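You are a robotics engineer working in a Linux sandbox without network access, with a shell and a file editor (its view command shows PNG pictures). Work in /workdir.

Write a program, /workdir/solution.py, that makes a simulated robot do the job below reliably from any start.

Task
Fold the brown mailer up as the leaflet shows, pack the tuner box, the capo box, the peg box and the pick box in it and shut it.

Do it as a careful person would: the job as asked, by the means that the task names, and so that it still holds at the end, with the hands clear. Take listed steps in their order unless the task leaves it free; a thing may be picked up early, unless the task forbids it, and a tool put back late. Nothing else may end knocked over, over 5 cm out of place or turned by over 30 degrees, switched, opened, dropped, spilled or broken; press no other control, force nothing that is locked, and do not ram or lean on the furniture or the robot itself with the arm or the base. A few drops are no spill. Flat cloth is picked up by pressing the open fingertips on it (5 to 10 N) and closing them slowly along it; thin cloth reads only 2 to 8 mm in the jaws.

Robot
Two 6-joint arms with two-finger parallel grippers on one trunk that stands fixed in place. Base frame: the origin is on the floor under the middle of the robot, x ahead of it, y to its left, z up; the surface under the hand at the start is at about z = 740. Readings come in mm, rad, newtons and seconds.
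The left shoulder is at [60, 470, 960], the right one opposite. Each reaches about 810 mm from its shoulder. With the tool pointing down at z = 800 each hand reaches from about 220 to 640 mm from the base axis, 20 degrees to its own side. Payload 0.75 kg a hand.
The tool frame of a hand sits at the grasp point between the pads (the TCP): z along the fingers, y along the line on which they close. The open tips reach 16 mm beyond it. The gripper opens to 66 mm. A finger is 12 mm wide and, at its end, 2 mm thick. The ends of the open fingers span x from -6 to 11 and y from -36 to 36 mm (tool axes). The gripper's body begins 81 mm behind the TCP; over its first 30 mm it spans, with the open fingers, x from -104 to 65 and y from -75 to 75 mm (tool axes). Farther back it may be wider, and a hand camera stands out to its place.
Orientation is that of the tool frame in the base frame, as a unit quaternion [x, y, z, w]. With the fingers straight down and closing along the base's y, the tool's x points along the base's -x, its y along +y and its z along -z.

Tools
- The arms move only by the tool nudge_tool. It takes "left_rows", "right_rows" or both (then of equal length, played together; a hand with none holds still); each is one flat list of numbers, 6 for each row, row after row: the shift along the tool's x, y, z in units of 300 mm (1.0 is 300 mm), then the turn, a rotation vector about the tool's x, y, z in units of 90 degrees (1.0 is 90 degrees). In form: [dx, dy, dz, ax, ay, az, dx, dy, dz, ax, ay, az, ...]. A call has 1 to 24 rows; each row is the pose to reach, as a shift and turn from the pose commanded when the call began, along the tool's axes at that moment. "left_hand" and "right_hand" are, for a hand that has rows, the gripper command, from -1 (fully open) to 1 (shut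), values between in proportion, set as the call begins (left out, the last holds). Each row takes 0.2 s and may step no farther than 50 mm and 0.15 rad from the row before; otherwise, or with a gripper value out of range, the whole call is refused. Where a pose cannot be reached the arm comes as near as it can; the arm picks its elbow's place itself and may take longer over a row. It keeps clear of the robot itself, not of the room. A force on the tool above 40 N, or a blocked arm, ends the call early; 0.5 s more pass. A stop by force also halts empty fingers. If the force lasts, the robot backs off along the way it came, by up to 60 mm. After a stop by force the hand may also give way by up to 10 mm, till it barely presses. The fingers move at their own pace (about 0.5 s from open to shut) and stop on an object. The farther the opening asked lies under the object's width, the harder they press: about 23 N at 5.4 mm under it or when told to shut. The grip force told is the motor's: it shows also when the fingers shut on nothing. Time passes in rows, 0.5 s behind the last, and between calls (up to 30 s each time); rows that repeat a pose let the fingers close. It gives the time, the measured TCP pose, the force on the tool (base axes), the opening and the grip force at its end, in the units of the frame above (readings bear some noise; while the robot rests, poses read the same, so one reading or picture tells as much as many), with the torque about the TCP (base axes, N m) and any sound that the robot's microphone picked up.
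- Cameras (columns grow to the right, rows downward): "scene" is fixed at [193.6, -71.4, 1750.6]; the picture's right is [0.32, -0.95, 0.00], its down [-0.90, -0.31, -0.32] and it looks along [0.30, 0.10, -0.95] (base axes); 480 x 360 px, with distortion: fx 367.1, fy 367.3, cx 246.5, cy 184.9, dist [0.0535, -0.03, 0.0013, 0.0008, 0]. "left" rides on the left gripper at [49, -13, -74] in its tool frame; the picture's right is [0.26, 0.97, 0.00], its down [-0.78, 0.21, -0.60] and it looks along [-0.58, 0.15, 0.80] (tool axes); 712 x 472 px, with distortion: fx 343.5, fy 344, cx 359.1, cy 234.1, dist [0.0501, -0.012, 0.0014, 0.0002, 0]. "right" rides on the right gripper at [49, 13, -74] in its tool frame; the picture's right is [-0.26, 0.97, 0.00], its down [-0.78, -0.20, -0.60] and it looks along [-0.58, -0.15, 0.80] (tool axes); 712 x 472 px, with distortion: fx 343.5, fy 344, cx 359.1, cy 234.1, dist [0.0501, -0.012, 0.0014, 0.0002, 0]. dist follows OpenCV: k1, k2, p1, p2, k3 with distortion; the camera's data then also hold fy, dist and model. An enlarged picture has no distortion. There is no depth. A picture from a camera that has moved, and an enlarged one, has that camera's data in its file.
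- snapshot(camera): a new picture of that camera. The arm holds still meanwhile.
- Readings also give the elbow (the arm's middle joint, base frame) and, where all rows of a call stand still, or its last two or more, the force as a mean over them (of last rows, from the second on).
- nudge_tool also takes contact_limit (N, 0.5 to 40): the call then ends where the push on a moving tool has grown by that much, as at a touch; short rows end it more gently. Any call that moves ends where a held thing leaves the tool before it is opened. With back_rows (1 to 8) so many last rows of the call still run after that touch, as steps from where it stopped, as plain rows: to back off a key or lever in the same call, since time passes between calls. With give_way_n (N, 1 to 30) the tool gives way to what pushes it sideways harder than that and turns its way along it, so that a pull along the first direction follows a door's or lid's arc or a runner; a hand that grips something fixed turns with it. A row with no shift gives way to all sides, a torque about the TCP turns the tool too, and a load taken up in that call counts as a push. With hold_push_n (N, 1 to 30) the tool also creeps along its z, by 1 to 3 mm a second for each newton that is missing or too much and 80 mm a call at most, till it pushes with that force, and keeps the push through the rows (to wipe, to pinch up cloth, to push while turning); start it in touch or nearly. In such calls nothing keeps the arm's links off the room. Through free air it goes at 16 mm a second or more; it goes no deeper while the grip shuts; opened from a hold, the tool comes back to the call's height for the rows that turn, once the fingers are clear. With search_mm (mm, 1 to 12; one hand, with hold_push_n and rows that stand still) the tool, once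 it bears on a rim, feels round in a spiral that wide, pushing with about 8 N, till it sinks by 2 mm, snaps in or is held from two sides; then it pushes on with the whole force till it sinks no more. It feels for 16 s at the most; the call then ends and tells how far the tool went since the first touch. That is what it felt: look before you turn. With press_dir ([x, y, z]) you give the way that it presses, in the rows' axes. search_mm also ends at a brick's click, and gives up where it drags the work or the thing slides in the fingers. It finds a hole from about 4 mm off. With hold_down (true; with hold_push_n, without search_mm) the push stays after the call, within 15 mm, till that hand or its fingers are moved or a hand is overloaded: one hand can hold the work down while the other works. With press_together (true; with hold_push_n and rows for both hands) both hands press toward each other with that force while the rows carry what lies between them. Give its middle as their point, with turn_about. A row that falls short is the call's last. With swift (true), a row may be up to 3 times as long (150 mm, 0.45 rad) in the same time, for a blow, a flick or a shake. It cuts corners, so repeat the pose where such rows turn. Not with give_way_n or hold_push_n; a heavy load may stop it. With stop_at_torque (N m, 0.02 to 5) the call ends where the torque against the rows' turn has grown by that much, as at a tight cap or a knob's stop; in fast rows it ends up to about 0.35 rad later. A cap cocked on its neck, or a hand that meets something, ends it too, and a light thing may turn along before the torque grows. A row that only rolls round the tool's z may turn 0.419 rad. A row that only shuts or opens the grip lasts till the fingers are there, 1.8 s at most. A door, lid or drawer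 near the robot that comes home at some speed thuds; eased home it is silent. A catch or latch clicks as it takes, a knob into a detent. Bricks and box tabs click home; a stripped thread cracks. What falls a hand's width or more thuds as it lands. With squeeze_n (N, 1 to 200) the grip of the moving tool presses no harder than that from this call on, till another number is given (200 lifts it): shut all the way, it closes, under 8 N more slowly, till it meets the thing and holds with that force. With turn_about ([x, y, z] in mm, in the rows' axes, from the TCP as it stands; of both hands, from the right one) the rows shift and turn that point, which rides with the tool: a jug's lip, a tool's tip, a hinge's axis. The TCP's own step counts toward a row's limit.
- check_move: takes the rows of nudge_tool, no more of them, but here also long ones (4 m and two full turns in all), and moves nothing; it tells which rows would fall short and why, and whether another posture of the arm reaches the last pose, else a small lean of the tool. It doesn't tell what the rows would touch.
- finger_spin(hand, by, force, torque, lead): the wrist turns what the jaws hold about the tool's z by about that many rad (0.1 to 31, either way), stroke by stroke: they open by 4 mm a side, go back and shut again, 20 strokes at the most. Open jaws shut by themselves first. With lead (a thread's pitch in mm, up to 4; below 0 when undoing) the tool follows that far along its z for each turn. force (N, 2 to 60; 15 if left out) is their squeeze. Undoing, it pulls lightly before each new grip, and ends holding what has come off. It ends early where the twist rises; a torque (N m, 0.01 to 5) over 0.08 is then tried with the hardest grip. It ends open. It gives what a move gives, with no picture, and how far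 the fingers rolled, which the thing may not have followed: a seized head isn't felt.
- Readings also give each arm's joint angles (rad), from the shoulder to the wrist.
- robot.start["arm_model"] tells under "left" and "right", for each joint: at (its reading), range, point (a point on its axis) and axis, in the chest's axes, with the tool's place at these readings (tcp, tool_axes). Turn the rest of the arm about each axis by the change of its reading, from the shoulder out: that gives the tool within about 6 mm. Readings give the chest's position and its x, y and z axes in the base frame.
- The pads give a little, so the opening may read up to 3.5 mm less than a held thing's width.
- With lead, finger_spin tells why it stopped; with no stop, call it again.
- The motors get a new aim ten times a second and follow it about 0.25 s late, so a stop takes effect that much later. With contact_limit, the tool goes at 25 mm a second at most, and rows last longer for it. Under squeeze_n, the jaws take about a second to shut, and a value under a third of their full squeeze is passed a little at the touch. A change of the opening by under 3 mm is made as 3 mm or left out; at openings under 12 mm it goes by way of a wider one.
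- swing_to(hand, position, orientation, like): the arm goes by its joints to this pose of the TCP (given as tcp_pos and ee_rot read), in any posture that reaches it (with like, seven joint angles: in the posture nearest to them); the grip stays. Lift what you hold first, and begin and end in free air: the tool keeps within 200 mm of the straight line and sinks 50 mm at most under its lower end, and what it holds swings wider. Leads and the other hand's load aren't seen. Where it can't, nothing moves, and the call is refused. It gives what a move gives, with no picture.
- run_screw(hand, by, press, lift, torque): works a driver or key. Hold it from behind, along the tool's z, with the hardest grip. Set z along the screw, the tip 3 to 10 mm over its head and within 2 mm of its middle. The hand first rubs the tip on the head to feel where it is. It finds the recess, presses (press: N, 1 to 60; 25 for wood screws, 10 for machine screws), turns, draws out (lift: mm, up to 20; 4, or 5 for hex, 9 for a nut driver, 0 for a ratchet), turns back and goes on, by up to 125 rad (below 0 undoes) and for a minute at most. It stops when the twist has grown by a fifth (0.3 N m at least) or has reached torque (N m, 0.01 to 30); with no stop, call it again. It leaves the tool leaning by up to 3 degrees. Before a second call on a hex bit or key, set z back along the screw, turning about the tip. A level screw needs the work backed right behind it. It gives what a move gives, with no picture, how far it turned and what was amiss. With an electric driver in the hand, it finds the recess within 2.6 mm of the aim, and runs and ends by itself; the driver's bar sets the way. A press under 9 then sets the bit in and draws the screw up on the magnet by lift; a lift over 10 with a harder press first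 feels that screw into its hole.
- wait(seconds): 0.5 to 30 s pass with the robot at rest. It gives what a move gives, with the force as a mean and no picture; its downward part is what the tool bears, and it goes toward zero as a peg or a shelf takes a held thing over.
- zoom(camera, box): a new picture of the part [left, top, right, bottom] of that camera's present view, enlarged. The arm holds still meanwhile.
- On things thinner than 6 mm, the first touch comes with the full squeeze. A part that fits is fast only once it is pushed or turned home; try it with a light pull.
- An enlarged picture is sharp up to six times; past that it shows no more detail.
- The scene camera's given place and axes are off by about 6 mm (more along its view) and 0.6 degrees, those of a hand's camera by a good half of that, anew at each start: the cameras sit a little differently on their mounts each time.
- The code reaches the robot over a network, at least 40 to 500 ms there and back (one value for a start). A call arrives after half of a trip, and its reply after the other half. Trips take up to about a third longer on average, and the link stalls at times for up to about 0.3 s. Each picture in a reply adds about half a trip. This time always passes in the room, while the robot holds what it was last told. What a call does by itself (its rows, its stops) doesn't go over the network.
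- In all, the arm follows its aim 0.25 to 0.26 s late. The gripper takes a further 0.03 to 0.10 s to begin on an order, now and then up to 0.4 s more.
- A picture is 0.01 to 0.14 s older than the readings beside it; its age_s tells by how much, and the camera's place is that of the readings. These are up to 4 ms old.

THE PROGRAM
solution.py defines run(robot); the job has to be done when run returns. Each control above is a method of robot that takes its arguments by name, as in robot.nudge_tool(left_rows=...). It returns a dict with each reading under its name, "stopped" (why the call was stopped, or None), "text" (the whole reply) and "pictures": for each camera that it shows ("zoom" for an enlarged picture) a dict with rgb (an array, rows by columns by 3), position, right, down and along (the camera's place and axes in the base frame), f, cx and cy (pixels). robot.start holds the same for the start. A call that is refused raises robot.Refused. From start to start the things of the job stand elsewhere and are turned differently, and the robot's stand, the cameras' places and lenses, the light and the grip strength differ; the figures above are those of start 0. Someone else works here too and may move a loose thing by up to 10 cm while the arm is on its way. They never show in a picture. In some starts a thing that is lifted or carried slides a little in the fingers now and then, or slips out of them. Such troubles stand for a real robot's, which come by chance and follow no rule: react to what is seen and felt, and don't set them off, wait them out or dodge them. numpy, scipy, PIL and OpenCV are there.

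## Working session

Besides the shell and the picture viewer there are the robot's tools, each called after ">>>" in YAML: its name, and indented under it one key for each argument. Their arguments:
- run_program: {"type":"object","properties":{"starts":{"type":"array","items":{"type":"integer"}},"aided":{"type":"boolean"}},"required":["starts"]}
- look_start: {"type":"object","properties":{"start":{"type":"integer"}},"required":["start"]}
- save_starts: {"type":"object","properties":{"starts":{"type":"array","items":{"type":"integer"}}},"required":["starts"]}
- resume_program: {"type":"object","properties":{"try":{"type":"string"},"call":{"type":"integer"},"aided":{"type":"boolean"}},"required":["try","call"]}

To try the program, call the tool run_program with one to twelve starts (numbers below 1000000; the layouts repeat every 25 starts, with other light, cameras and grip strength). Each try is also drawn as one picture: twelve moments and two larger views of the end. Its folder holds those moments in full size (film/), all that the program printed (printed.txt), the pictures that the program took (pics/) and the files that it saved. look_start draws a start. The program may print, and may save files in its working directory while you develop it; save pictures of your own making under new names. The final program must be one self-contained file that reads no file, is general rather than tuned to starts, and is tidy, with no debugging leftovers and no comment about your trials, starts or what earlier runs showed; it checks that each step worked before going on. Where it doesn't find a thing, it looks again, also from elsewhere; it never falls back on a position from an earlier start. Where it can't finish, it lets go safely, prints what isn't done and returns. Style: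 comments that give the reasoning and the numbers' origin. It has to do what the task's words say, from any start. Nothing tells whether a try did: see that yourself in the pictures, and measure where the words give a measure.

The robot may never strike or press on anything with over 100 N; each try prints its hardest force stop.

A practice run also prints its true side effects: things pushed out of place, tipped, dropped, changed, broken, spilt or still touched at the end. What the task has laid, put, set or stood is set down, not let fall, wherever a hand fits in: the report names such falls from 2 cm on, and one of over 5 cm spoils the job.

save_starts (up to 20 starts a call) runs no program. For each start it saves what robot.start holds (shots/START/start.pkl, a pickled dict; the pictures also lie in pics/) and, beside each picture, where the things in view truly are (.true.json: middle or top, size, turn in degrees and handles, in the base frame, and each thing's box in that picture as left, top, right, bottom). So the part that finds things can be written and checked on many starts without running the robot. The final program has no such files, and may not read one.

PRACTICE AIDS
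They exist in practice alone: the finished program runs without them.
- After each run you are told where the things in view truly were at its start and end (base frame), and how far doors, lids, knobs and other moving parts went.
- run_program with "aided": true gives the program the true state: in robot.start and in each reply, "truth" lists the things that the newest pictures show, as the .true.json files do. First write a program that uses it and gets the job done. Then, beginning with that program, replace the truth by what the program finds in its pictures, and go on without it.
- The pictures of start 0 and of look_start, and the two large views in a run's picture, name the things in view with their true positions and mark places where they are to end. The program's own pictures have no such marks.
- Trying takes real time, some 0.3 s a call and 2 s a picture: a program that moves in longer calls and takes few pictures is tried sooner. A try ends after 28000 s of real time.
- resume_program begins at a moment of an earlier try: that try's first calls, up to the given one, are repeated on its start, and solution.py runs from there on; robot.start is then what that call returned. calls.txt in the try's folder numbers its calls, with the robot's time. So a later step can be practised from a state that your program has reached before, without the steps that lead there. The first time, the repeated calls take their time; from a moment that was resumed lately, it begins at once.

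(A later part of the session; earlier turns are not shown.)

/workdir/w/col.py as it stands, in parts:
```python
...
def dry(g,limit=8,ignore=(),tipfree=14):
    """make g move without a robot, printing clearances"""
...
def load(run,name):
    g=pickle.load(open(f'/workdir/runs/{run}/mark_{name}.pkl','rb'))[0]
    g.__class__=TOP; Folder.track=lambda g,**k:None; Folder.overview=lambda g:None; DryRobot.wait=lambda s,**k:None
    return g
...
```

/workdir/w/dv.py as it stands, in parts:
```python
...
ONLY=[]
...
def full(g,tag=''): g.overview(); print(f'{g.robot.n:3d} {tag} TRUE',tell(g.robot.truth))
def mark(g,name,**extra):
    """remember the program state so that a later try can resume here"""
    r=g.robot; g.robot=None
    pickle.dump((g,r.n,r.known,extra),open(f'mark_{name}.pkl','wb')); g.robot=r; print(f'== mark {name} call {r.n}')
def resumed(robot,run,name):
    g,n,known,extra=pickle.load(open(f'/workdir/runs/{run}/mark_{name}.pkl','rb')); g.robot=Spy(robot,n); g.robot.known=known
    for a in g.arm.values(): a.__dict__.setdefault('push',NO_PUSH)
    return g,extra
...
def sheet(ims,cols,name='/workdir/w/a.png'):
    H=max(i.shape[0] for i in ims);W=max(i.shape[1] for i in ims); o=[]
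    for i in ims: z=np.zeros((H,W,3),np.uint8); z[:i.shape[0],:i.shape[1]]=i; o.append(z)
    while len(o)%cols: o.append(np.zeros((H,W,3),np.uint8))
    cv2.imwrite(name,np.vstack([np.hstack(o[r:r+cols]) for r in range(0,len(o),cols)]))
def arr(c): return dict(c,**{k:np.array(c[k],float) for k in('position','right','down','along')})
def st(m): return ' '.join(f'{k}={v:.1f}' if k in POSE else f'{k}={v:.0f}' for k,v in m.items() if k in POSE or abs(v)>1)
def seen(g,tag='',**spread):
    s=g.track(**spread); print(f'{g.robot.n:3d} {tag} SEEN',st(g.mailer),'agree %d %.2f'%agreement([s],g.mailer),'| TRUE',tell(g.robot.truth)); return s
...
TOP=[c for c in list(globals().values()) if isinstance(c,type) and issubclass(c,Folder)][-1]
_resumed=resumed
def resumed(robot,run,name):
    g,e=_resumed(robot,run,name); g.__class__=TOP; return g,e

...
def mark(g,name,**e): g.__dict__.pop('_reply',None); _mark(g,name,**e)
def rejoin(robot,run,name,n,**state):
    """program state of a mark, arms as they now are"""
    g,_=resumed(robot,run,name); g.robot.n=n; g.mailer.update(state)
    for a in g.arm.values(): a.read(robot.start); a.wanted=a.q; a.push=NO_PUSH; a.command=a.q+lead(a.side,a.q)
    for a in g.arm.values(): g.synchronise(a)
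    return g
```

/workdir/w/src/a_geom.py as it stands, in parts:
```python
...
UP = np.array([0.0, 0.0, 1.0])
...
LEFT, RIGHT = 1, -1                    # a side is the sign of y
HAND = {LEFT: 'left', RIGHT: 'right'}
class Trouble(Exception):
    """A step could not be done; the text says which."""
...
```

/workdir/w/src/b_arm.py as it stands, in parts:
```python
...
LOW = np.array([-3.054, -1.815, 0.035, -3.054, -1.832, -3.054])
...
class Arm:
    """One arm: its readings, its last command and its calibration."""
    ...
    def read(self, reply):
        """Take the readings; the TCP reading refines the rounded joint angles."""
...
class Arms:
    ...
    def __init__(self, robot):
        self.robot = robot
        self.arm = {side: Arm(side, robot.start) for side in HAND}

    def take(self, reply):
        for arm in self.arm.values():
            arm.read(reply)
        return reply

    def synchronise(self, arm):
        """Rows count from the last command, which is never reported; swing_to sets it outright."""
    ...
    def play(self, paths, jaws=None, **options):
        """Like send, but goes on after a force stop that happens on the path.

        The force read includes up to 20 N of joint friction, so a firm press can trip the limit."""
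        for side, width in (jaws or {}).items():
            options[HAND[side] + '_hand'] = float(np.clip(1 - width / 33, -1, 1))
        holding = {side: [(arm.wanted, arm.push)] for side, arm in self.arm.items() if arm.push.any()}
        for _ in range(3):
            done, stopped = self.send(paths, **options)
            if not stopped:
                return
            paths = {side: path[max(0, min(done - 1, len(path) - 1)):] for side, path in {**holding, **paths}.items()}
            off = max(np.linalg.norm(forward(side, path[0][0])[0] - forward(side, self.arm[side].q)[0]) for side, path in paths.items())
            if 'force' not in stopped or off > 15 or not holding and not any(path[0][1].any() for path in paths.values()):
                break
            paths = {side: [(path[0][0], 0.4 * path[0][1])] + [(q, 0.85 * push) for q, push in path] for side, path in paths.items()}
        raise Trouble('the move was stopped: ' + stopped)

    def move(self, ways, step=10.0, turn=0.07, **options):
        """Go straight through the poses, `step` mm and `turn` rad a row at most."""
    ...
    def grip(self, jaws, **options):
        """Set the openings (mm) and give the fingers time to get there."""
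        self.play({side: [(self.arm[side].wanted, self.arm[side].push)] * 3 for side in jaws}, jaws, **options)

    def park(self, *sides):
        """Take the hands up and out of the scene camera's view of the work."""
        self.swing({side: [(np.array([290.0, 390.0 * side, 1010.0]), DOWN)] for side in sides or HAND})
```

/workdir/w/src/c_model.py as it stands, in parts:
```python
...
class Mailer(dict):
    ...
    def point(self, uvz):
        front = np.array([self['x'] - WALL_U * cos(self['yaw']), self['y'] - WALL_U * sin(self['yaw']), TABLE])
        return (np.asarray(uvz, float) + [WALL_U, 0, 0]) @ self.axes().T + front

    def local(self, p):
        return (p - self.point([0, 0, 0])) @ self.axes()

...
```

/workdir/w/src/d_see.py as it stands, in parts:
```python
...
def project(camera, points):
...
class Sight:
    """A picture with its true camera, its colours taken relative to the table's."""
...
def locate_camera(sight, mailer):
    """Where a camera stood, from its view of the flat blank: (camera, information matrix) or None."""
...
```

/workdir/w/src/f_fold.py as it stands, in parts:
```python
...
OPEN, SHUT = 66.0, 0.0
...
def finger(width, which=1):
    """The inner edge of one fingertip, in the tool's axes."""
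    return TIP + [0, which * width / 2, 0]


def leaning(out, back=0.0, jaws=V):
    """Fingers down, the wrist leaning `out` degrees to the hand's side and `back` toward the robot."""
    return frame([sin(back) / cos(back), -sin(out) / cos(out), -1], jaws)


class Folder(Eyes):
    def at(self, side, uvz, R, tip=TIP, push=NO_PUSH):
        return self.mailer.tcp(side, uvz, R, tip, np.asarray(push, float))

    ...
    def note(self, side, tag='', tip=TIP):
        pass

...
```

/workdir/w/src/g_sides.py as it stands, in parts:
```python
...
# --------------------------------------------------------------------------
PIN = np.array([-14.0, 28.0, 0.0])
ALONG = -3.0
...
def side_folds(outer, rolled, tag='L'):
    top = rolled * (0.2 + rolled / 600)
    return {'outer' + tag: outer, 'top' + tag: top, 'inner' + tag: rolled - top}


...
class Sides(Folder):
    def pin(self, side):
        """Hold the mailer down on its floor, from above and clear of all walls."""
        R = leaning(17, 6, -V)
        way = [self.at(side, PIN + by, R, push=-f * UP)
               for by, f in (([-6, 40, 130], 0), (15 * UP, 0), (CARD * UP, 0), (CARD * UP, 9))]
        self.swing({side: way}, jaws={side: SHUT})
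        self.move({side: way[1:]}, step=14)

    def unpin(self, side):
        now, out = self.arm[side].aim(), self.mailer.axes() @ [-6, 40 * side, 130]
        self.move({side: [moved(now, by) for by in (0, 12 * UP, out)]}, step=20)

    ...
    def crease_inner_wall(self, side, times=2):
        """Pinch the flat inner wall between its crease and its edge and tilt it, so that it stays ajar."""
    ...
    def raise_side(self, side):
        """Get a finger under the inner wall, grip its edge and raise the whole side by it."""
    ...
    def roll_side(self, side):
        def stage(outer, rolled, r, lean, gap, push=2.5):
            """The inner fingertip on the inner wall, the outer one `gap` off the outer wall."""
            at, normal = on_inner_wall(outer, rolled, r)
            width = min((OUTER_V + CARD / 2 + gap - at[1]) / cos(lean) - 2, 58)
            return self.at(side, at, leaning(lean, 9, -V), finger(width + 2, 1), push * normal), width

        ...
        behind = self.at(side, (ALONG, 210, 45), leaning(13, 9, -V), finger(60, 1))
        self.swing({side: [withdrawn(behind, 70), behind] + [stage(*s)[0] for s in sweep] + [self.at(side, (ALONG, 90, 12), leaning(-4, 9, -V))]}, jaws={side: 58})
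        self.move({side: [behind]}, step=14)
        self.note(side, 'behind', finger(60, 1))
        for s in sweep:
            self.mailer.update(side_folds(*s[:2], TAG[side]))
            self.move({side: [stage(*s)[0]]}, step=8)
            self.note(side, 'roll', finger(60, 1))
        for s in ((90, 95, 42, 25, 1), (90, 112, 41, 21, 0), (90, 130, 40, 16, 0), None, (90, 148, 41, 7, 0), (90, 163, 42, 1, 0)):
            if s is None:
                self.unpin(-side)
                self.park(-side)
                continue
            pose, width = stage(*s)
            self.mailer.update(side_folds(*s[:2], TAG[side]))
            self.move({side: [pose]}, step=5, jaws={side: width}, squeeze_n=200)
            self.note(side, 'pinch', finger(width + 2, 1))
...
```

>>> resume_program:
  try: "runs/052_start12"
  call: 256
  aided: true

```text
start 12: the program ran to its end; ended at 745 s after 7 calls; force stops 0; side effects: starter box right side is still touched; picture: runs/053_start12/film.png
truly, at the start (base frame, mm): brown mailer middle [364.0, 46.0, 741.0], turned -64.0 degrees; tuner box middle [396.0, 298.0, 750.0], turned -52.0 degrees; brown mailer inside top [368.0, 48.0, 743.0], turned -64.0 degrees; capo box middle [679.0, 251.0, 749.0], turned -105.0 degrees; peg box middle [641.0, -289.0, 750.0], turned -62.0 degrees; pick box middle [402.0, -353.0, 749.0], turned -76.0 degrees; brown mailer right front ear middle [339.0, -92.0, 741.0], turned to -0.0 degrees (shut 90.0, open 0.0); brown mailer right inner wall middle [444.0, -120.0, 741.0], turned to 0.0 degrees (shut 90.0, open 0.0); brown mailer right wall top middle [431.0, -92.0, 741.0], turned to 0.0 degrees (shut 90.0, open 0.0); brown mailer right outer wall middle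 [417.0, -64.0, 741.0], turned to -0.0 degrees (shut 90.0, open 0.0); brown mailer right back ear middle [488.0, -21.0, 741.0], turned to 0.0 degrees (shut 90.0, open 0.0); brown mailer left outer wall middle [311.0, 156.0, 741.0], turned to -0.0 degrees (shut 90.0, open 0.0); brown mailer left wall top middle [297.0, 185.0, 741.0], turned to 0.0 degrees (shut 90.0, open 0.0); brown mailer front wall middle [289.0, 10.0, 741.0], turned to 0.0 degrees (shut 90.0, open 0.0); brown mailer left back ear middle [389.0, 185.0, 741.0], turned to 0.0 degrees (shut 90.0, open 0.0); brown mailer left front ear middle [240.0, 114.0, 741.0], turned to -0.0 degrees (shut 90.0, open 0.0)
truly, at the end (base frame, mm): brown mailer middle [374.0, 43.0, 741.0], turned -90.0 degrees; tuner box middle [400.0, 304.0, 750.0], turned -62.0 degrees; brown mailer inside top [378.0, 43.0, 743.0], turned -90.0 degrees; capo box middle [679.0, 251.0, 749.0], turned -105.0 degrees; peg box middle [641.0, -289.0, 750.0], turned -62.0 degrees; pick box middle [402.0, -353.0, 749.0], turned -76.0 degrees; brown mailer lid middle [439.0, 44.0, 852.0], turned to 0.4 degrees (shut 90.0, open 0.0); brown mailer front wall middle [316.0, 43.0, 770.0], turned to 85.3 degrees (shut 90.0, open 0.0); brown mailer back wall middle [432.0, 44.0, 770.0], turned to 84.9 degrees (shut 90.0, open 0.0); brown mailer left wall top middle [373.0, 133.0, 800.0], turned to 69.7 degrees (shut 90.0, open 0.0); brown mailer tuck flap middle [446.0, 44.0, 930.0], turned to 0.0 degrees (shut 90.0, open 0.0); brown mailer right front ear middle [341.0, -45.0, 771.0], turned to 95.8 degrees (shut 90.0, open 0.0); brown mailer left inner wall middle [373.0, 129.0, 773.0], turned to 108.4 degrees (shut 90.0, open 0.0); brown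 mailer right lid wing middle [441.0, -59.0, 853.0], turned to -1.0 degrees (shut 90.0, open 0.0); brown mailer right back ear middle [409.0, -46.0, 771.0], turned to 90.8 degrees (shut 90.0, open 0.0); brown mailer left outer wall middle [373.0, 137.0, 770.0], turned to 89.8 degrees (shut 90.0, open 0.0)
truly, parts that move: brown mailer right front ear turns from 90 (shut) to 0 (open) degrees: -0 at the start, -0 to 95.9 on the way, 95.8 at the end; brown mailer right inner wall turns from 90 (shut) to 0 (open) degrees: 0 at the start, -0.1 to 0 on the way, -0.1 at the end; brown mailer right wall top turns from 90 (shut) to 0 (open) degrees: 0 at the start, 0 to 0 on the way, -0 at the end; brown mailer right outer wall turns from 90 (shut) to 0 (open) degrees: -0 at the start, -0 to 0.3 on the way, 0.3 at the end; brown mailer right back ear turns from 90 (shut) to 0 (open) degrees: 0 at the start, 0 to 90.8 on the way, 90.8 at the end; brown mailer left outer wall turns from 90 (shut) to 0 (open) degrees: -0 at the start, -0 to 90 on the way, 89.8 at the end; brown mailer left wall top turns from 90 (shut) to 0 (open) degrees: 0 at the start, 0 to 70.4 on the way, 69.7 at the end; brown mailer front wall turns from 90 (shut) to 0 (open) degrees: 0 at the start, 0 to 85.3 on the way, 85.3 at the end
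x=366.2 y=43.1 yaw=1.9 front=86 back=86 frontearL=89 backearL=89 frontearR=89 backearR=89 outerL=35 topL=3 innerL=12
[{'name': 'brown mailer left inner wall', 'centre': [373.0, 129.0, 773.0], 'handles': [[373.0, 129.0, 753.0]], 'moves': 'turns', 'axis': [1.0, 0.01, 0.0], 'pivot': [373.0, 130.0, 801.0], 'now': 108.4, 'shut_open': [90.0, 0.0]}]
```

View /workdir/w/a.png

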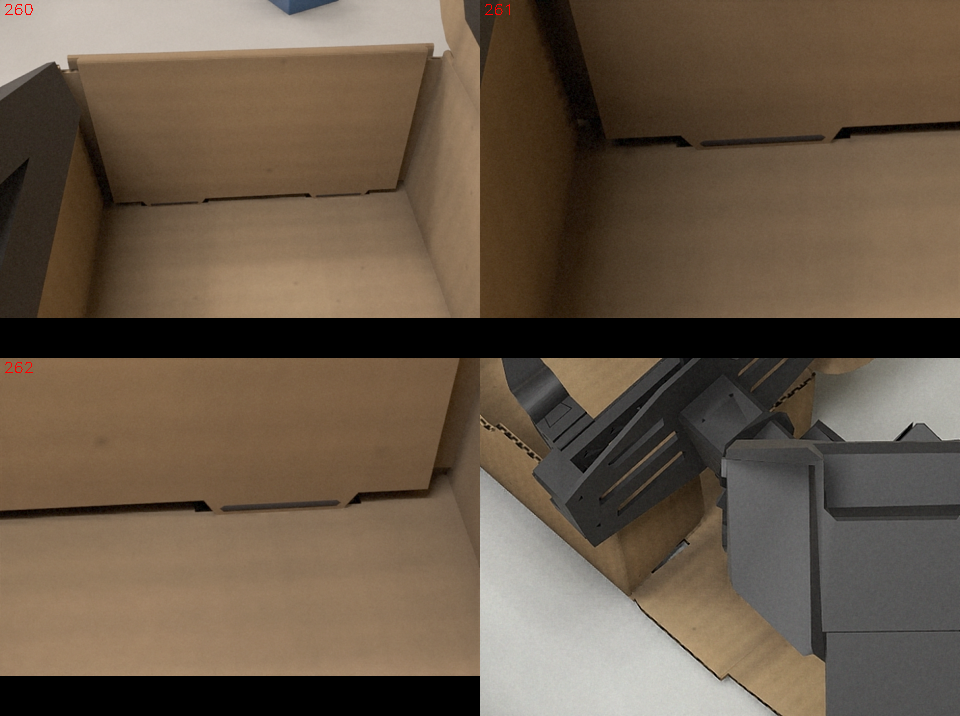

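```bash
cd /workdir/w; ls ../runs/039_start12/pics | head -40 | tr '\n' ' '; cat > t2.py <<'E'
from dv import *
import json
from PIL import Image
g=pickle.load(open('/workdir/runs/039_start12/mark_cal.pkl','rb'))[0]
ims=[]
for f in sorted(glob.glob('/workdir/runs/039_start12/pics/*left.png'))[:8]:
    c=json.load(open(f[:-4]+'.json')); c=arr(c); c['f']=c.get('f',c.get('fx')); c['rgb']=np.array(Image.open(f).convert('RGB'))
    r=locate_camera(Sight(c),g.mailer)
    if not r: continue
    u,v=np.meshgrid(np.arange(-60,60,.25),np.arange(105,72,-.25))
    P=g.mailer.point(np.stack([u,v,3+0*u],-1)); px=project(r[0],P).astype(np.float32)
    im=cv2.remap(c['rgb'][:,:,::-1].copy(),px[...,0],px[...,1],cv2.INTER_CUBIC)
    for vv in (80,85,90,95): cv2.line(im,(230,int((105-vv)*4)),(250,int((105-vv)*4)),(0,0,255),1)
    cv2.putText(im,str(np.round(g.mailer.local(r[0]['position']))),(3,12),0,.4,(0,0,255),1)
    ims.append(im)
sheet(ims,2)
E
python3 t2.py
```

```text
000_left.json 000_left.png 000_right.json 000_right.png 000_scene.json 000_scene.png 005_scene.json 005_scene.png 006_zoom.json 006_zoom.png 008_left.json 008_left.png 011_left.json 011_left.png 013_left.json 013_left.png 016_left.json 016_left.png 018_left.json 018_left.png 021_left.json 021_left.png 024_left.json 024_left.png 028_left.json 028_left.png 034_right.json 034_right.png 037_right.json 037_right.png 039_right.json 039_right.png 042_right.json 042_right.png 044_right.json 044_right.png 047_right.json 047_right.png 051_right.json 051_right.png 
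```

View /workdir/w/a.png

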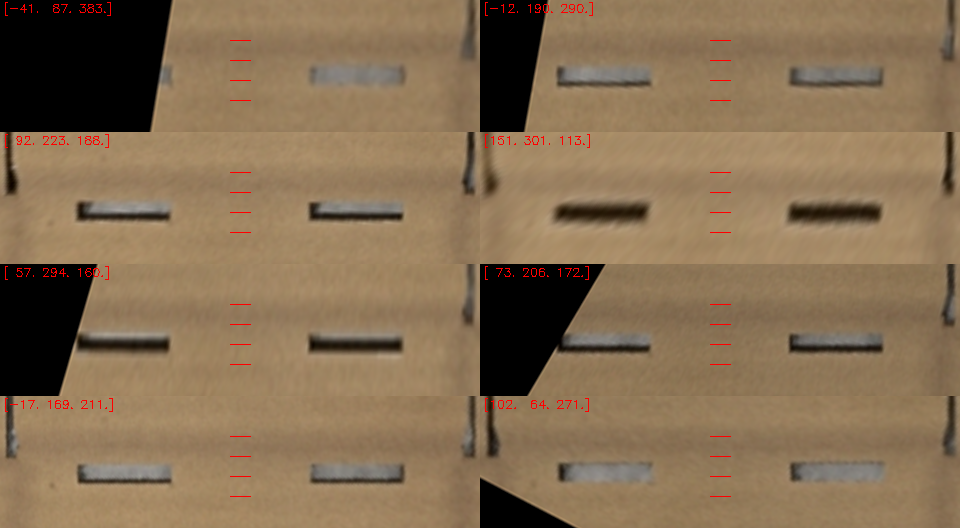

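```bash
cd /workdir; cat > solution.py <<'E'
import sys
sys.path.insert(0,'/workdir/w')
from col import *
def run(robot):
    g,_=resumed(robot,'052_start12','up')
    ONLY[:]='front back frontearL backearL innerL outerL topL'.split()
    side=LEFT; R=leaning(-1,9,-V)
    g.move({side:[g.at(side,(ALONG,84.5,75),R)]},step=10,jaws={side:0})
    for f in (0,5,10,15,20):
        g.move({side:[g.at(side,(ALONG,84.5,62),R,push=-f*UP)]},step=4); g.note(side,'press%d'%f)
    g.move({side:[g.at(side,(ALONG,84.5,62),R),g.at(side,(ALONG,88.3,80),R)]},step=10); g.note(side,'off')
    g.grip({side:30})
    g.move({side:[g.at(side,(ALONG,88.3,14),R)]},step=10); g.grip({side:0}); g.note(side,'pinch')
    for f in (5,10,15):
        g.move({side:[g.at(side,(ALONG,88.3,12),R,push=-f*UP)]},step=4); g.note(side,'down%d'%f)
    g.move({side:[g.at(side,(ALONG,88.3,12),R)]},step=4); g.grip({side:30}); g.note(side,'open')
    g.move({side:[g.at(side,(ALONG,88.3,90),R)]},step=10); g.note(side,'up')
E
```

```text
(no output)
```

>>> resume_program:
  try: "runs/052_start12"
  call: 246
  aided: true

```text
start 12: the program ran to its end; ended at 747 s after 16 calls; force stops 0; side effects: none; picture: runs/054_start12/film.png
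truly, at the start (base frame, mm): brown mailer middle [364.0, 46.0, 741.0], turned -64.0 degrees; tuner box middle [396.0, 298.0, 750.0], turned -52.0 degrees; brown mailer inside top [368.0, 48.0, 743.0], turned -64.0 degrees; capo box middle [679.0, 251.0, 749.0], turned -105.0 degrees; peg box middle [641.0, -289.0, 750.0], turned -62.0 degrees; pick box middle [402.0, -353.0, 749.0], turned -76.0 degrees; brown mailer right front ear middle [339.0, -92.0, 741.0], turned to -0.0 degrees (shut 90.0, open 0.0); brown mailer right inner wall middle [444.0, -120.0, 741.0], turned to 0.0 degrees (shut 90.0, open 0.0); brown mailer right wall top middle [431.0, -92.0, 741.0], turned to 0.0 degrees (shut 90.0, open 0.0); brown mailer right outer wall middle [417.0, -64.0, 741.0], turned to -0.0 degrees (shut 90.0, open 0.0); brown mailer right back ear middle [488.0, -21.0, 741.0], turned to 0.0 degrees (shut 90.0, open 0.0); brown mailer left outer wall middle [311.0, 156.0, 741.0], turned to -0.0 degrees (shut 90.0, open 0.0); brown mailer left wall top middle [297.0, 185.0, 741.0], turned to 0.0 degrees (shut 90.0, open 0.0); brown mailer front wall middle [289.0, 10.0, 741.0], turned to 0.0 degrees (shut 90.0, open 0.0); brown mailer left back ear middle [389.0, 185.0, 741.0], turned to 0.0 degrees (shut 90.0, open 0.0); brown mailer left front ear middle [240.0, 114.0, 741.0], turned to -0.0 degrees (shut 90.0, open 0.0)
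truly, at the end (base frame, mm): brown mailer middle [369.0, 37.0, 741.0], turned -88.0 degrees; tuner box middle [400.0, 304.0, 750.0], turned -62.0 degrees; brown mailer inside top [373.0, 37.0, 743.0], turned -88.0 degrees; capo box middle [679.0, 251.0, 749.0], turned -105.0 degrees; peg box middle [641.0, -289.0, 750.0], turned -62.0 degrees; pick box middle [402.0, -353.0, 749.0], turned -76.0 degrees; brown mailer left wall top middle [367.0, 127.0, 800.0], turned to 73.8 degrees (shut 90.0, open 0.0); brown mailer left inner wall middle [367.0, 123.0, 772.0], turned to 105.2 degrees (shut 90.0, open 0.0); brown mailer left outer wall middle [367.0, 130.0, 770.0], turned to 89.7 degrees (shut 90.0, open 0.0); brown mailer left lid wing middle [431.0, 142.0, 853.0], turned to 1.2 degrees (shut 90.0, open 0.0); brown mailer lid middle [434.0, 39.0, 852.0], turned to 0.5 degrees (shut 90.0, open 0.0); brown mailer front wall middle [312.0, 35.0, 770.0], turned to 85.3 degrees (shut 90.0, open 0.0); brown mailer back wall middle [427.0, 39.0, 770.0], turned to 84.8 degrees (shut 90.0, open 0.0); brown mailer tuck flap middle [441.0, 39.0, 931.0], turned to 0.0 degrees (shut 90.0, open 0.0); brown mailer right front ear middle [339.0, -52.0, 771.0], turned to 95.8 degrees (shut 90.0, open 0.0); brown mailer right back ear middle [406.0, -52.0, 771.0], turned to 90.8 degrees (shut 90.0, open 0.0)
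truly, parts that move: brown mailer right front ear turns from 90 (shut) to 0 (open) degrees: -0 at the start, -0 to 95.9 on the way, 95.8 at the end; brown mailer right inner wall turns from 90 (shut) to 0 (open) degrees: 0 at the start, 0 to 0 on the way, 0 at the end; brown mailer right wall top turns from 90 (shut) to 0 (open) degrees: 0 at the start, 0 to 0 on the way, 0 at the end; brown mailer right outer wall turns from 90 (shut) to 0 (open) degrees: -0 at the start, -0 to -0 on the way, -0 at the end; brown mailer right back ear turns from 90 (shut) to 0 (open) degrees: 0 at the start, 0 to 90.8 on the way, 90.8 at the end; brown mailer left outer wall turns from 90 (shut) to 0 (open) degrees: -0 at the start, -0 to 90 on the way, 89.7 at the end; brown mailer left wall top turns from 90 (shut) to 0 (open) degrees: 0 at the start, 0 to 73.8 on the way, 73.8 at the end; brown mailer front wall turns from 90 (shut) to 0 (open) degrees: 0 at the start, 0 to 85.3 on the way, 85.3 at the end
248 press0 l tip [-2.4 83.9 63.2] lag [-0.6  0.6 -1.2] F [ 3. -6.  1.] w 0.0 sq 16.3 back=85 front=85 inL=109 outL=90 topL=70 @369,38,2
249 press5 l tip [-3.6 85.  62.2] lag [ 0.6 -0.5 -0.2] F [-1.  2.  6.] w 0.0 sq 17.1 back=85 front=85 inL=109 outL=90 topL=70 @369,38,2
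250 press10 l tip [-3.7 85.4 61.9] lag [ 0.7 -0.9  0.1] F [ 2. -2. 13.] w 0.0 sq 16.6 back=85 front=85 inL=109 outL=90 topL=70 @369,38,2 z743 tilt1
251 press15 l tip [-3.8 86.3 61.4] lag [ 0.8 -1.8  0.6] F [ 2. -1. 18.] w 0.0 sq 16.7 back=85 front=85 inL=109 outL=90 topL=70 @369,38,2 z744 tilt1
252 press20 l tip [-3.8 87.3 61.4] lag [ 0.8 -2.8  0.6] F [ 1.  1. 24.] w 0.0 sq 16.2 back=85 front=85 inL=109 outL=90 topL=70 @369,38,2 z745 tilt2
253 off l tip [-2.9 88.6 77.7] lag [-0.1 -0.3  2.3] F [ 2. -4. -2.] w 0.0 sq 16.9 back=85 front=85 inL=109 outL=90 topL=70 @369,39,2
256 pinch l tip [-2.7 88.  14.8] lag [-0.3  0.3 -0.8] F [ 1. -2. -0.] w 8.4 sq 21.1 back=85 front=85 inL=110 outL=90 topL=70 @369,37,2
257 down5 l tip [-3.4 87.5 14.2] lag [ 0.4  0.8 -2.2] F [-2.  2. 10.] w 8.4 sq 21.0 back=85 front=85 inL=110 outL=90 topL=70 @369,37,2
258 down10 l tip [-3.5 87.4 14.1] lag [ 0.5  0.9 -2.1] F [ 0.  1. 14.] w 8.4 sq 21.3 back=85 front=85 inL=110 outL=90 topL=70 @369,37,2
259 down15 l tip [-3.6 87.5 13.9] lag [ 0.6  0.8 -1.9] F [ 1. -0. 18.] w 8.4 sq 21.0 back=85 front=85 inL=108 outL=90 topL=72 @369,37,2
261 open l tip [-2.2 87.  14.6] lag [-0.8  1.3 -2.6] F [-0.  1.  0.] w 30.4 sq 0.0 back=85 front=85 inL=105 outL=90 topL=74 @369,37,2
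262 up l tip [-2.9 89.3 87.3] lag [-0.1 -1.   2.7] F [ 0. -1. -3.] w 30.4 sq 0.1 back=85 front=85 inL=105 outL=90 topL=74 @369,37,2
```

```bash
cd /workdir; cat > solution.py <<'E'
import sys
sys.path.insert(0,'/workdir/w')
from col import *
def run(robot):
    g=rejoin(robot,'052_start12','up',261)
    ONLY[:]='front back frontearL backearL innerL outerL topL'.split()
    side=LEFT; R=leaning(-1,9,-V)
    for k in range(3):
        g.move({side:[g.at(side,(ALONG,87.5,16),R)]},step=10); g.grip({side:0}); g.note(side,'pinch')
        for f in (12,18,23):
            g.move({side:[g.at(side,(ALONG,87.5,14),R,push=-f*UP)]},step=4); g.note(side,'down%d'%f)
        g.move({side:[g.at(side,(ALONG,87.5,14),R)]},step=4); g.grip({side:20}); g.note(side,'open')
    g.move({side:[g.at(side,(ALONG,88.3,90),R)]},step=10); g.note(side,'up')
E
```

```text
(no output)
```

>>> resume_program:
  try: "runs/054_start12"
  call: 261
  aided: true

```text
start 12: the program ran to its end; ended at 788 s after 24 calls; force stops 0; side effects: none; picture: runs/055_start12/film.png
truly, at the start (base frame, mm): brown mailer middle [364.0, 46.0, 741.0], turned -64.0 degrees; tuner box middle [396.0, 298.0, 750.0], turned -52.0 degrees; brown mailer inside top [368.0, 48.0, 743.0], turned -64.0 degrees; capo box middle [679.0, 251.0, 749.0], turned -105.0 degrees; peg box middle [641.0, -289.0, 750.0], turned -62.0 degrees; pick box middle [402.0, -353.0, 749.0], turned -76.0 degrees; brown mailer right front ear middle [339.0, -92.0, 741.0], turned to -0.0 degrees (shut 90.0, open 0.0); brown mailer right inner wall middle [444.0, -120.0, 741.0], turned to 0.0 degrees (shut 90.0, open 0.0); brown mailer right wall top middle [431.0, -92.0, 741.0], turned to 0.0 degrees (shut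 90.0, open 0.0); brown mailer right outer wall middle [417.0, -64.0, 741.0], turned to -0.0 degrees (shut 90.0, open 0.0); brown mailer right back ear middle [488.0, -21.0, 741.0], turned to 0.0 degrees (shut 90.0, open 0.0); brown mailer left outer wall middle [311.0, 156.0, 741.0], turned to -0.0 degrees (shut 90.0, open 0.0); brown mailer left wall top middle [297.0, 185.0, 741.0], turned to 0.0 degrees (shut 90.0, open 0.0); brown mailer front wall middle [289.0, 10.0, 741.0], turned to 0.0 degrees (shut 90.0, open 0.0); brown mailer left back ear middle [389.0, 185.0, 741.0], turned to 0.0 degrees (shut 90.0, open 0.0); brown mailer left front ear middle [240.0, 114.0, 741.0], turned to -0.0 degrees (shut 90.0, open 0.0)
truly, at the end (base frame, mm): brown mailer middle [370.0, 36.0, 741.0], turned -88.0 degrees; tuner box middle [400.0, 304.0, 750.0], turned -62.0 degrees; brown mailer inside top [374.0, 37.0, 743.0], turned -88.0 degrees; capo box middle [679.0, 251.0, 749.0], turned -105.0 degrees; peg box middle [641.0, -289.0, 750.0], turned -62.0 degrees; pick box middle [402.0, -353.0, 749.0], turned -76.0 degrees; brown mailer left wall top middle [368.0, 127.0, 799.0], turned to 82.8 degrees (shut 90.0, open 0.0); brown mailer left inner wall middle [368.0, 123.0, 771.0], turned to 96.4 degrees (shut 90.0, open 0.0); brown mailer left outer wall middle [368.0, 130.0, 770.0], turned to 89.5 degrees (shut 90.0, open 0.0); brown mailer left lid wing middle [426.0, 141.0, 853.0], turned to 1.2 degrees (shut 90.0, open 0.0); brown mailer lid middle [430.0, 38.0, 852.0], turned to 0.3 degrees (shut 90.0, open 0.0); brown mailer front wall middle [314.0, 35.0, 770.0], turned to 87.8 degrees (shut 90.0, open 0.0); brown mailer back wall middle [427.0, 38.0,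 770.0], turned to 87.9 degrees (shut 90.0, open 0.0); brown mailer tuck flap middle [432.0, 38.0, 931.0], turned to 0.0 degrees (shut 90.0, open 0.0); brown mailer right front ear middle [341.0, -52.0, 770.0], turned to 95.6 degrees (shut 90.0, open 0.0); brown mailer right back ear middle [405.0, -52.0, 770.0], turned to 90.6 degrees (shut 90.0, open 0.0)
truly, parts that move: brown mailer right front ear turns from 90 (shut) to 0 (open) degrees: -0 at the start, -0 to 95.8 on the way, 95.6 at the end; brown mailer right inner wall turns from 90 (shut) to 0 (open) degrees: 0 at the start, 0 to 0 on the way, 0 at the end; brown mailer right wall top turns from 90 (shut) to 0 (open) degrees: 0 at the start, 0 to 0 on the way, 0 at the end; brown mailer right outer wall turns from 90 (shut) to 0 (open) degrees: -0 at the start, -0 to -0 on the way, -0 at the end; brown mailer right back ear turns from 90 (shut) to 0 (open) degrees: 0 at the start, 0 to 90.8 on the way, 90.6 at the end; brown mailer left outer wall turns from 90 (shut) to 0 (open) degrees: -0 at the start, -0 to 90.1 on the way, 89.5 at the end; brown mailer left wall top turns from 90 (shut) to 0 (open) degrees: 0 at the start, 0 to 83.3 on the way, 82.8 at the end; brown mailer front wall turns from 90 (shut) to 0 (open) degrees: 0 at the start, 0 to 87.8 on the way, 87.8 at the end
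265 pinch l tip [-2.7 87.  15.3] lag [-0.3  0.5  0.7] F [ 3. -6. -0.] w 8.4 sq 20.7 back=85 front=85 inL=106 outL=90 topL=75 @369,37,2
266 down12 l tip [-2.9 87.  14.9] lag [-0.1  0.5 -0.9] F [ 2. -2. 14.] w 8.4 sq 20.9 back=85 front=85 inL=105 outL=90 topL=75 @369,37,2
267 down18 l tip [-3.4 87.1 14.6] lag [ 0.4  0.4 -0.6] F [ 0.  0. 21.] w 8.5 sq 20.7 back=85 front=85 inL=103 outL=90 topL=77 @369,37,2
  !! call 268 heard: click, click
268 down23 l tip [-3.5 87.2 13.8] lag [0.5 0.3 0.2] F [ 4. -3. 25.] w 8.5 sq 21.1 back=86 front=87 inL=99 outL=90 topL=81 @369,37,2
270 open l tip [-2.2 87.9 14.8] lag [-0.8 -0.4 -0.8] F [ 2. -1. -0.] w 20.4 sq 0.1 back=88 front=88 inL=98 outL=90 topL=81 @369,37,2
272 pinch l tip [-2.8 88.4 14.7] lag [-0.2 -0.9  1.3] F [ 2. -0. -0.] w 8.5 sq 20.0 back=88 front=88 inL=99 outL=90 topL=82 @369,38,2
273 down12 l tip [-2.8 88.1 14.3] lag [-0.2 -0.6 -0.3] F [ 2. -1. 16.] w 8.5 sq 21.5 back=88 front=88 inL=99 outL=90 topL=82 @369,37,2
274 down18 l tip [-3.1 88.1 14.1] lag [ 0.1 -0.6 -0.1] F [ 2. -0. 21.] w 8.5 sq 21.0 back=88 front=88 inL=98 outL=90 topL=82 @369,38,2
275 down23 l tip [-3.2 88.1 13.8] lag [ 0.2 -0.6  0.2] F [ 2. -1. 27.] w 8.5 sq 20.9 back=88 front=88 inL=98 outL=90 topL=82 @369,38,2
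277 open l tip [-2.  87.6 14.6] lag [-1.  -0.1 -0.6] F [-0.  0.  1.] w 20.4 sq 0.0 back=88 front=88 inL=97 outL=90 topL=82 @370,36,2
279 pinch l tip [-3.  88.  14.7] lag [ 0.  -0.5  1.3] F [ 2. -2.  0.] w 8.5 sq 21.7 back=88 front=88 inL=98 outL=90 topL=83 @370,37,2
280 down12 l tip [-3.3 88.1 14.3] lag [ 0.3 -0.6 -0.3] F [ 1. -1. 14.] w 8.5 sq 20.5 back=88 front=88 inL=98 outL=90 topL=83 @370,37,2
281 down18 l tip [-3.7 88.4 14.3] lag [ 0.7 -0.9 -0.3] F [ 0.  2. 19.] w 8.5 sq 21.6 back=88 front=88 inL=98 outL=90 topL=83 @370,37,2
282 down23 l tip [-3.9 88.3 13.9] lag [ 0.9 -0.8  0.1] F [ 5. -4. 27.] w 8.5 sq 21.2 back=88 front=88 inL=97 outL=90 topL=83 @369,38,2
284 open l tip [-2.3 87.5 14.7] lag [-0.7  0.  -0.7] F [-1.  2. -1.] w 20.4 sq 0.0 back=88 front=88 inL=96 outL=90 topL=83 @370,36,2
285 up l tip [-3.8 88.3 88.4] lag [ 0.8 -0.   1.6] F [-1.  0. -2.] w 20.4 sq 0.0 back=88 front=88 inL=96 outL=90 topL=83 @370,36,2
```

```bash
cd /workdir/w
python3 - <<'E'
s=open('src/g_sides.py').read()
a=s.index("        for s in ((90, 95, 42, 25, 1)")
s=s[:a]+'''        for s in ((90, 95, 42, 25, 1), (90, 112, 41, 21, 0), (90, 130, 40, 16, 0), None, (90, 150, 42, 7, 0)):
            if s is None:
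                self.unpin(-side)
                self.park(-side)
                continue
            pose, width = stage(*s)
            self.mailer.update(side_folds(*s[:2], TAG[side]))
            self.move({side: [pose]}, step=5, jaws={side: width}, squeeze_n=200)
            self.note(side, 'pinch', finger(width + 2, 1))
            if self.arm[side].pose()[0][2] > pose.p[2] + 8:
                raise Trouble('jam')
        self.seat_tabs(side)

    def seat_tabs(self, side):
        """Squeeze the double wall low down, so that its tabs ride over the floor, then press them into their slots."""
        def pose(width, z, lean=0, press=0):
            return self.at(side, (ALONG, OUTER_V - width / 2, z), leaning(lean, 9, -V), push=-press * UP)

        self.heard = []
        for width in (36, 25, 17):
            self.move({side: [pose(width, 9, 3)]}, step=4, jaws={side: width})
            self.note(side, 'low')
        self.mailer.update(side_folds(90, 180, TAG[side]))
        for _ in range(5):
            self.move({side: [pose(8.5, 10, 4)]}, step=4, jaws={side: SHUT})
            self.grip({side: SHUT})
            self.note(side, 'shut')
            self.move({side: [pose(8.5, 9, 4, 20), pose(8.5, 9, -4, 23), pose(8.5, 9, -4, 23)]}, turn=0.03)
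            self.note(side, 'pressed')
            self.move({side: [pose(8.5, 10, 0)]})
            self.grip({side: 20})
            self.note(side, 'opened')
            if self.heard.count('click') >= 2:
                break
        self.move({side: [pose(8.5, 85)]}, step=14)
        self.note(side, 'off')
'''
open('src/g_sides.py','w').write(s)
s=open('src/b_arm.py').read()
s=s.replace("""        self.arm = {side: Arm(side, robot.start) for side in HAND}
""","""        self.arm = {side: Arm(side, robot.start) for side in HAND}
        self.heard = []
""")
s=s.replace("""            arm.read(reply)
        return reply
""","""            arm.read(reply)
        self.heard += re.findall(r'\\w+', ' '.join(re.findall(r'heard: (.*)', reply['text'])))
        return reply
""")
s=s.replace("""            if 'force' not in stopped or off > 15""","""            if 'left the tool' in stopped and off < 25:
                continue                        # a panel that springs away from the jaws counts as lost, too
            if 'force' not in stopped or off > 15""")
open('src/b_arm.py','w').write(s)
s=open('dv.py').read()
s=s.replace("g,e=_resumed(robot,run,name); g.__class__=TOP;","g,e=_resumed(robot,run,name); g.__class__=TOP; g.__dict__.setdefault('heard',[]);")
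open('dv.py','w').write(s)
E
cat > t1.py <<'E'
from col import *
g=dry(load('052_start12','done'),ignore=('floor','table'),tipfree=12,limit=12); g.heard=[]
g.mailer.update(back=88,front=88,x=366,y=20,yaw=0,outerL=90,topL=83,innerL=97)
g.pin(LEFT); g.crease_inner_wall(RIGHT,1); g.raise_side(RIGHT); g.roll_side(RIGHT)
E
python3 t1.py | awk '!s[$0]++' | cut -c1-170
```

```text
pin:34 n=29    
pin:35 n=12 Lf-/innerL:5@10 Lf-/topL:5@10 Lf-/front:5@10 Lf+/front:8@10 Lf-/frontearL:9@10 Lcam/topL:10@10   
crease_inner_wall:101 n=29 Lf-/innerL:5@0 Lf-/topL:5@0 Lf-/front:5@0 Lf+/front:8@0 Lf-/frontearL:9@0 Lcam/topL:10@0   
crease_inner_wall:102 n=12 Lf-/innerL:5@0 Lf-/topL:5@0 Lf-/front:5@0 Lf+/front:8@0 Lf-/frontearL:9@0 Lcam/topL:10@0   
crease_inner_wall:105 n=3 Lf-/innerL:5@0 Lf-/topL:5@0 Lf-/front:5@0 Lf+/front:8@0 Lf-/frontearL:9@0 Lcam/topL:10@0   
crease_inner_wall:106 n=3 Lf-/innerL:5@0 Lf-/topL:5@0 Lf-/front:5@0 Lf+/front:8@0 Lf-/frontearL:9@0 Lcam/topL:10@0   
crease_inner_wall:109 n=12 Rf-/frontearR:-3@11 Rf-/backearR:3@11 Lf-/innerL:5@0 Lf-/topL:5@0 Lf-/front:5@0 Lf+/front:8@0   
crease_inner_wall:111 n=8 Rf-/frontearR:-6@0 Rf-/backearR:0@0 Lf-/innerL:5@0 Lf-/topL:5@0 Lf-/front:5@0 Rf-/outerR:7@0   
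crease_inner_wall:114 n=10 Lf-/innerL:5@0 Lf-/topL:5@0 Lf-/front:5@0 Lf+/front:8@0 Lf-/frontearL:9@0 Lcam/topL:10@0   
raise_side:127 n=30 Lf-/innerL:5@0 Lf-/topL:5@0 Lf-/front:5@0 Lf+/front:8@0 Lf-/frontearL:9@0 Lcam/topL:10@0   
raise_side:128 n=8 Lf-/innerL:5@0 Lf-/topL:5@0 Lf-/front:5@0 Lf+/front:8@0 Lf-/frontearL:9@0 Lcam/topL:10@0   
raise_side:131 n=7 Lf-/innerL:5@0 Lf-/topL:5@0 Lf-/front:5@4 Lf+/front:8@6 Lf-/frontearL:9@0 Lcam/topL:10@0   
raise_side:136 n=5 Lf-/innerL:4@0 Lf-/topL:4@0 Lf-/front:5@0 Rf-/innerR:6@2 Rf+/innerR:7@0 Lf-/frontearL:8@0   
raise_side:139 n=3 Rf-/innerR:-3@0 Rf+/innerR:3@0 Lf-/innerL:4@0 Lf-/topL:4@0 Lf-/front:5@0 Lf-/frontearL:8@0   
raise_side:143 n=3 Rf+/innerR:-1@0 Lf-/innerL:4@0 Lf-/topL:4@0 Lf-/front:5@0 Lf-/frontearL:8@0 Lf+/front:8@0   
raise_side:143 n=5 Rf+/innerR:3@2 Lf-/innerL:4@0 Lf-/topL:4@0 Lf-/front:5@0 Lf-/frontearL:8@0 Lf+/front:8@0   
raise_side:143 n=3 Lf-/innerL:4@0 Lf-/topL:4@0 Rf+/innerR:4@0 Lf-/front:5@0 Lf-/frontearL:8@0 Lf+/front:8@0   
raise_side:147 n=10 Lf-/innerL:4@0 Lf-/topL:4@0 Lf-/front:5@0 Lf-/frontearL:8@0 Lf+/front:8@0 Lf-/outerL:10@0   
raise_side:148 n=3 Lf-/innerL:4@0 Lf-/topL:4@0 Lf-/front:5@0 Lf-/frontearL:8@0 Lf+/front:8@0 Lf-/outerL:10@0   
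raise_side:149 n=4 Lf-/innerL:4@0 Lf-/topL:4@0 Lf-/front:5@0 Lf-/frontearL:8@0 Lf+/front:8@0 Lf-/outerL:10@0   
roll_side:162 n=30 Lf-/innerL:4@0 Lf-/topL:4@0 Lf-/front:5@0 Lf-/frontearL:8@0 Lf+/front:8@0 Lf-/outerL:10@0   
roll_side:163 n=5 Lf-/innerL:4@0 Lf-/topL:4@0 Lf-/front:5@0 Lf-/frontearL:8@0 Lf+/front:8@0 Lf-/outerL:10@0   
roll_side:167 n=9 Rf-/innerR:-3@6 Lf-/innerL:4@0 Lf-/topL:4@0 Lf-/front:5@0 Lf-/frontearL:8@0 Lf+/front:8@0   
roll_side:167 n=3 Rf-/innerR:3@2 Lf-/innerL:4@0 Lf-/topL:4@0 Lf-/front:5@0 Lf-/frontearL:8@0 Lf+/front:8@0   
roll_side:167 n=5 Lf-/innerL:4@0 Lf-/topL:4@0 Lf-/front:5@0 Lf-/frontearL:8@0 Lf+/front:8@0 Lf-/outerL:10@0   
roll_side:167 n=4 Lf-/innerL:4@0 Lf-/topL:4@0 Lf-/front:5@0 Lf-/frontearL:8@0 Lf+/front:8@0 Lf-/outerL:10@0   
roll_side:167 n=3 Lf-/innerL:4@0 Lf-/topL:4@0 Lf-/front:5@0 Lf-/frontearL:8@0 Lf+/front:8@0 Lf-/outerL:10@0   
roll_side:167 n=2 Lf-/innerL:4@0 Lf-/topL:4@0 Lf-/front:5@0 Lf-/frontearL:8@0 Lf+/front:8@0 Rcam/wingR:8@1   
roll_side:167 n=2 Lf-/innerL:4@0 Lf-/topL:4@0 Lf-/front:5@0 Rcam/wingR:6@1 Lf-/frontearL:8@0 Lf+/front:8@0   
roll_side:176 n=3 Lf-/innerL:4@0 Lf-/topL:4@0 Lf-/front:5@0 Rcam/wingR:6@2 Rf+/outerR:7@2 Rf+/topR:7@2   
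roll_side:176 n=2 Lf-/innerL:4@0 Lf-/topL:4@0 Rf+/outerR:5@0 Lf-/front:5@0 Rcam/wingR:6@0 Rf+/topR:7@0   
roll_side:176 n=2 Rf+/outerR:2@0 Lf-/innerL:4@0 Lf-/topL:4@0 Rf+/frontearR:5@0 Lf-/front:5@0 Rf+/backearR:6@1   
unpin:39 n=10 Rf+/outerR:4@0 Lf-/innerL:4@0 Lf-/topL:4@0 Lf-/front:5@0 Rf+/backearR:6@0 Rf+/frontearR:6@0   
roll_side:172 n=29 Rf+/outerR:4@0 Rf+/backearR:6@0 Rf+/frontearR:6@0 Rf-/innerR:7@0 Rcam/wingR:7@0 Rf+/topR:9@0   
roll_side:176 n=3 Rf+/outerR:-0@0 Rf+/backearR:2@0 Rf+/frontearR:2@0 Rf-/innerR:4@2 Rf+/topR:5@0 Rcam/wingR:7@0   
seat_tabs:189 n=4 Rf+/outerR:0@3 Rf+/frontearR:3@3 Rf+/backearR:3@3 Rf+/topR:5@3 Rf-/innerR:6@3 Rcam/wingR:8@2   
seat_tabs:189 n=2 Rf-/innerR:-4@1 Rf+/outerR:-2@0 Rf+/frontearR:-0@0 Rf+/backearR:-0@0 Rf+/topR:2@0 Rf+/innerR:8@0   
seat_tabs:189 n=2 Rf-/innerR:-7@1 Rf+/outerR:-2@0 Rf+/frontearR:1@0 Rf+/backearR:1@0 Rf+/topR:3@0 Rcam/wingR:9@0   
seat_tabs:193 n=2 Rf+/outerR:-5@0 Rf+/frontearR:-4@0 Rf-/innerR:-4@1 Rf-/topR:-3@1 Rf+/backearR:-2@0 Rf+/topR:-1@0   
seat_tabs:194 n=3 Rf+/outerR:-4@0 Rf-/innerR:-4@0 Rf-/topR:-3@0 Rf+/frontearR:-1@0 Rf+/backearR:-1@0 Rf-/frontearR:0@0   
seat_tabs:196 n=10 Rf+/outerR:-5@8 Rf+/topR:-5@8 Rf-/innerR:-4@2 Rf+/frontearR:-3@8 Rf-/topR:-3@0 Rf+/backearR:-3@8   
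seat_tabs:198 n=4 Rf+/outerR:-5@0 Rf+/topR:-4@0 Rf+/frontearR:-3@0 Rf-/innerR:-3@3 Rf+/backearR:-2@0 Rf-/topR:0@3   
seat_tabs:199 n=3 Rf+/outerR:5@0 Rf-/innerR:7@0 Rf+/backearR:8@0 Rf+/frontearR:8@0 Rf+/topR:8@0 Rcam/wingR:9@0   
seat_tabs:193 n=1 Rf+/outerR:-4@0 Rf-/innerR:-4@0 Rf-/topR:-3@0 Rf+/frontearR:-1@0 Rf+/backearR:-1@0 Rf-/frontearR:0@0   
seat_tabs:203 n=6 Rf+/topR:5@2 Rf+/outerR:5@0 Rf-/innerR:7@0 Rf-/topR:7@2 Rf+/backearR:8@0 Rf+/frontearR:8@0   
```

```bash
cd /workdir; sed -i 's/PIN = np.array(\[-14.0, 28.0, 0.0\])/PIN = np.array([-11.0, 24.0, 0.0])/; s/R = leaning(17, 6, -V)/R = leaning(15, 5, -V)/; s/(\[-6, 40, 130\], 0)/([-6, 30, 130], 0)/; s/\[-6, 40 \* side, 130\]/[-6, 30 * side, 130]/' w/src/g_sides.py; cat > solution.py <<'E'
import sys
sys.path.insert(0,'/workdir/w')
from col import *
def run(robot):
    g,_=resumed(robot,'050_start12','raised')
    ONLY[:]='front back innerL outerL topL'.split()
    g.roll_side(LEFT); g.park(LEFT); seen(g,x=12,y=12,yaw=5); mark(g,'left')
    ONLY[:]='front back innerR outerR topR'.split()
    g.pin(LEFT); g.crease_inner_wall(RIGHT); g.raise_side(RIGHT); full(g); mark(g,'raised')
    g.roll_side(RIGHT); g.park(RIGHT); ONLY[:]=[]; seen(g,x=12,y=12,yaw=5); mark(g,'sides')
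E
```

```text
(no output)
```

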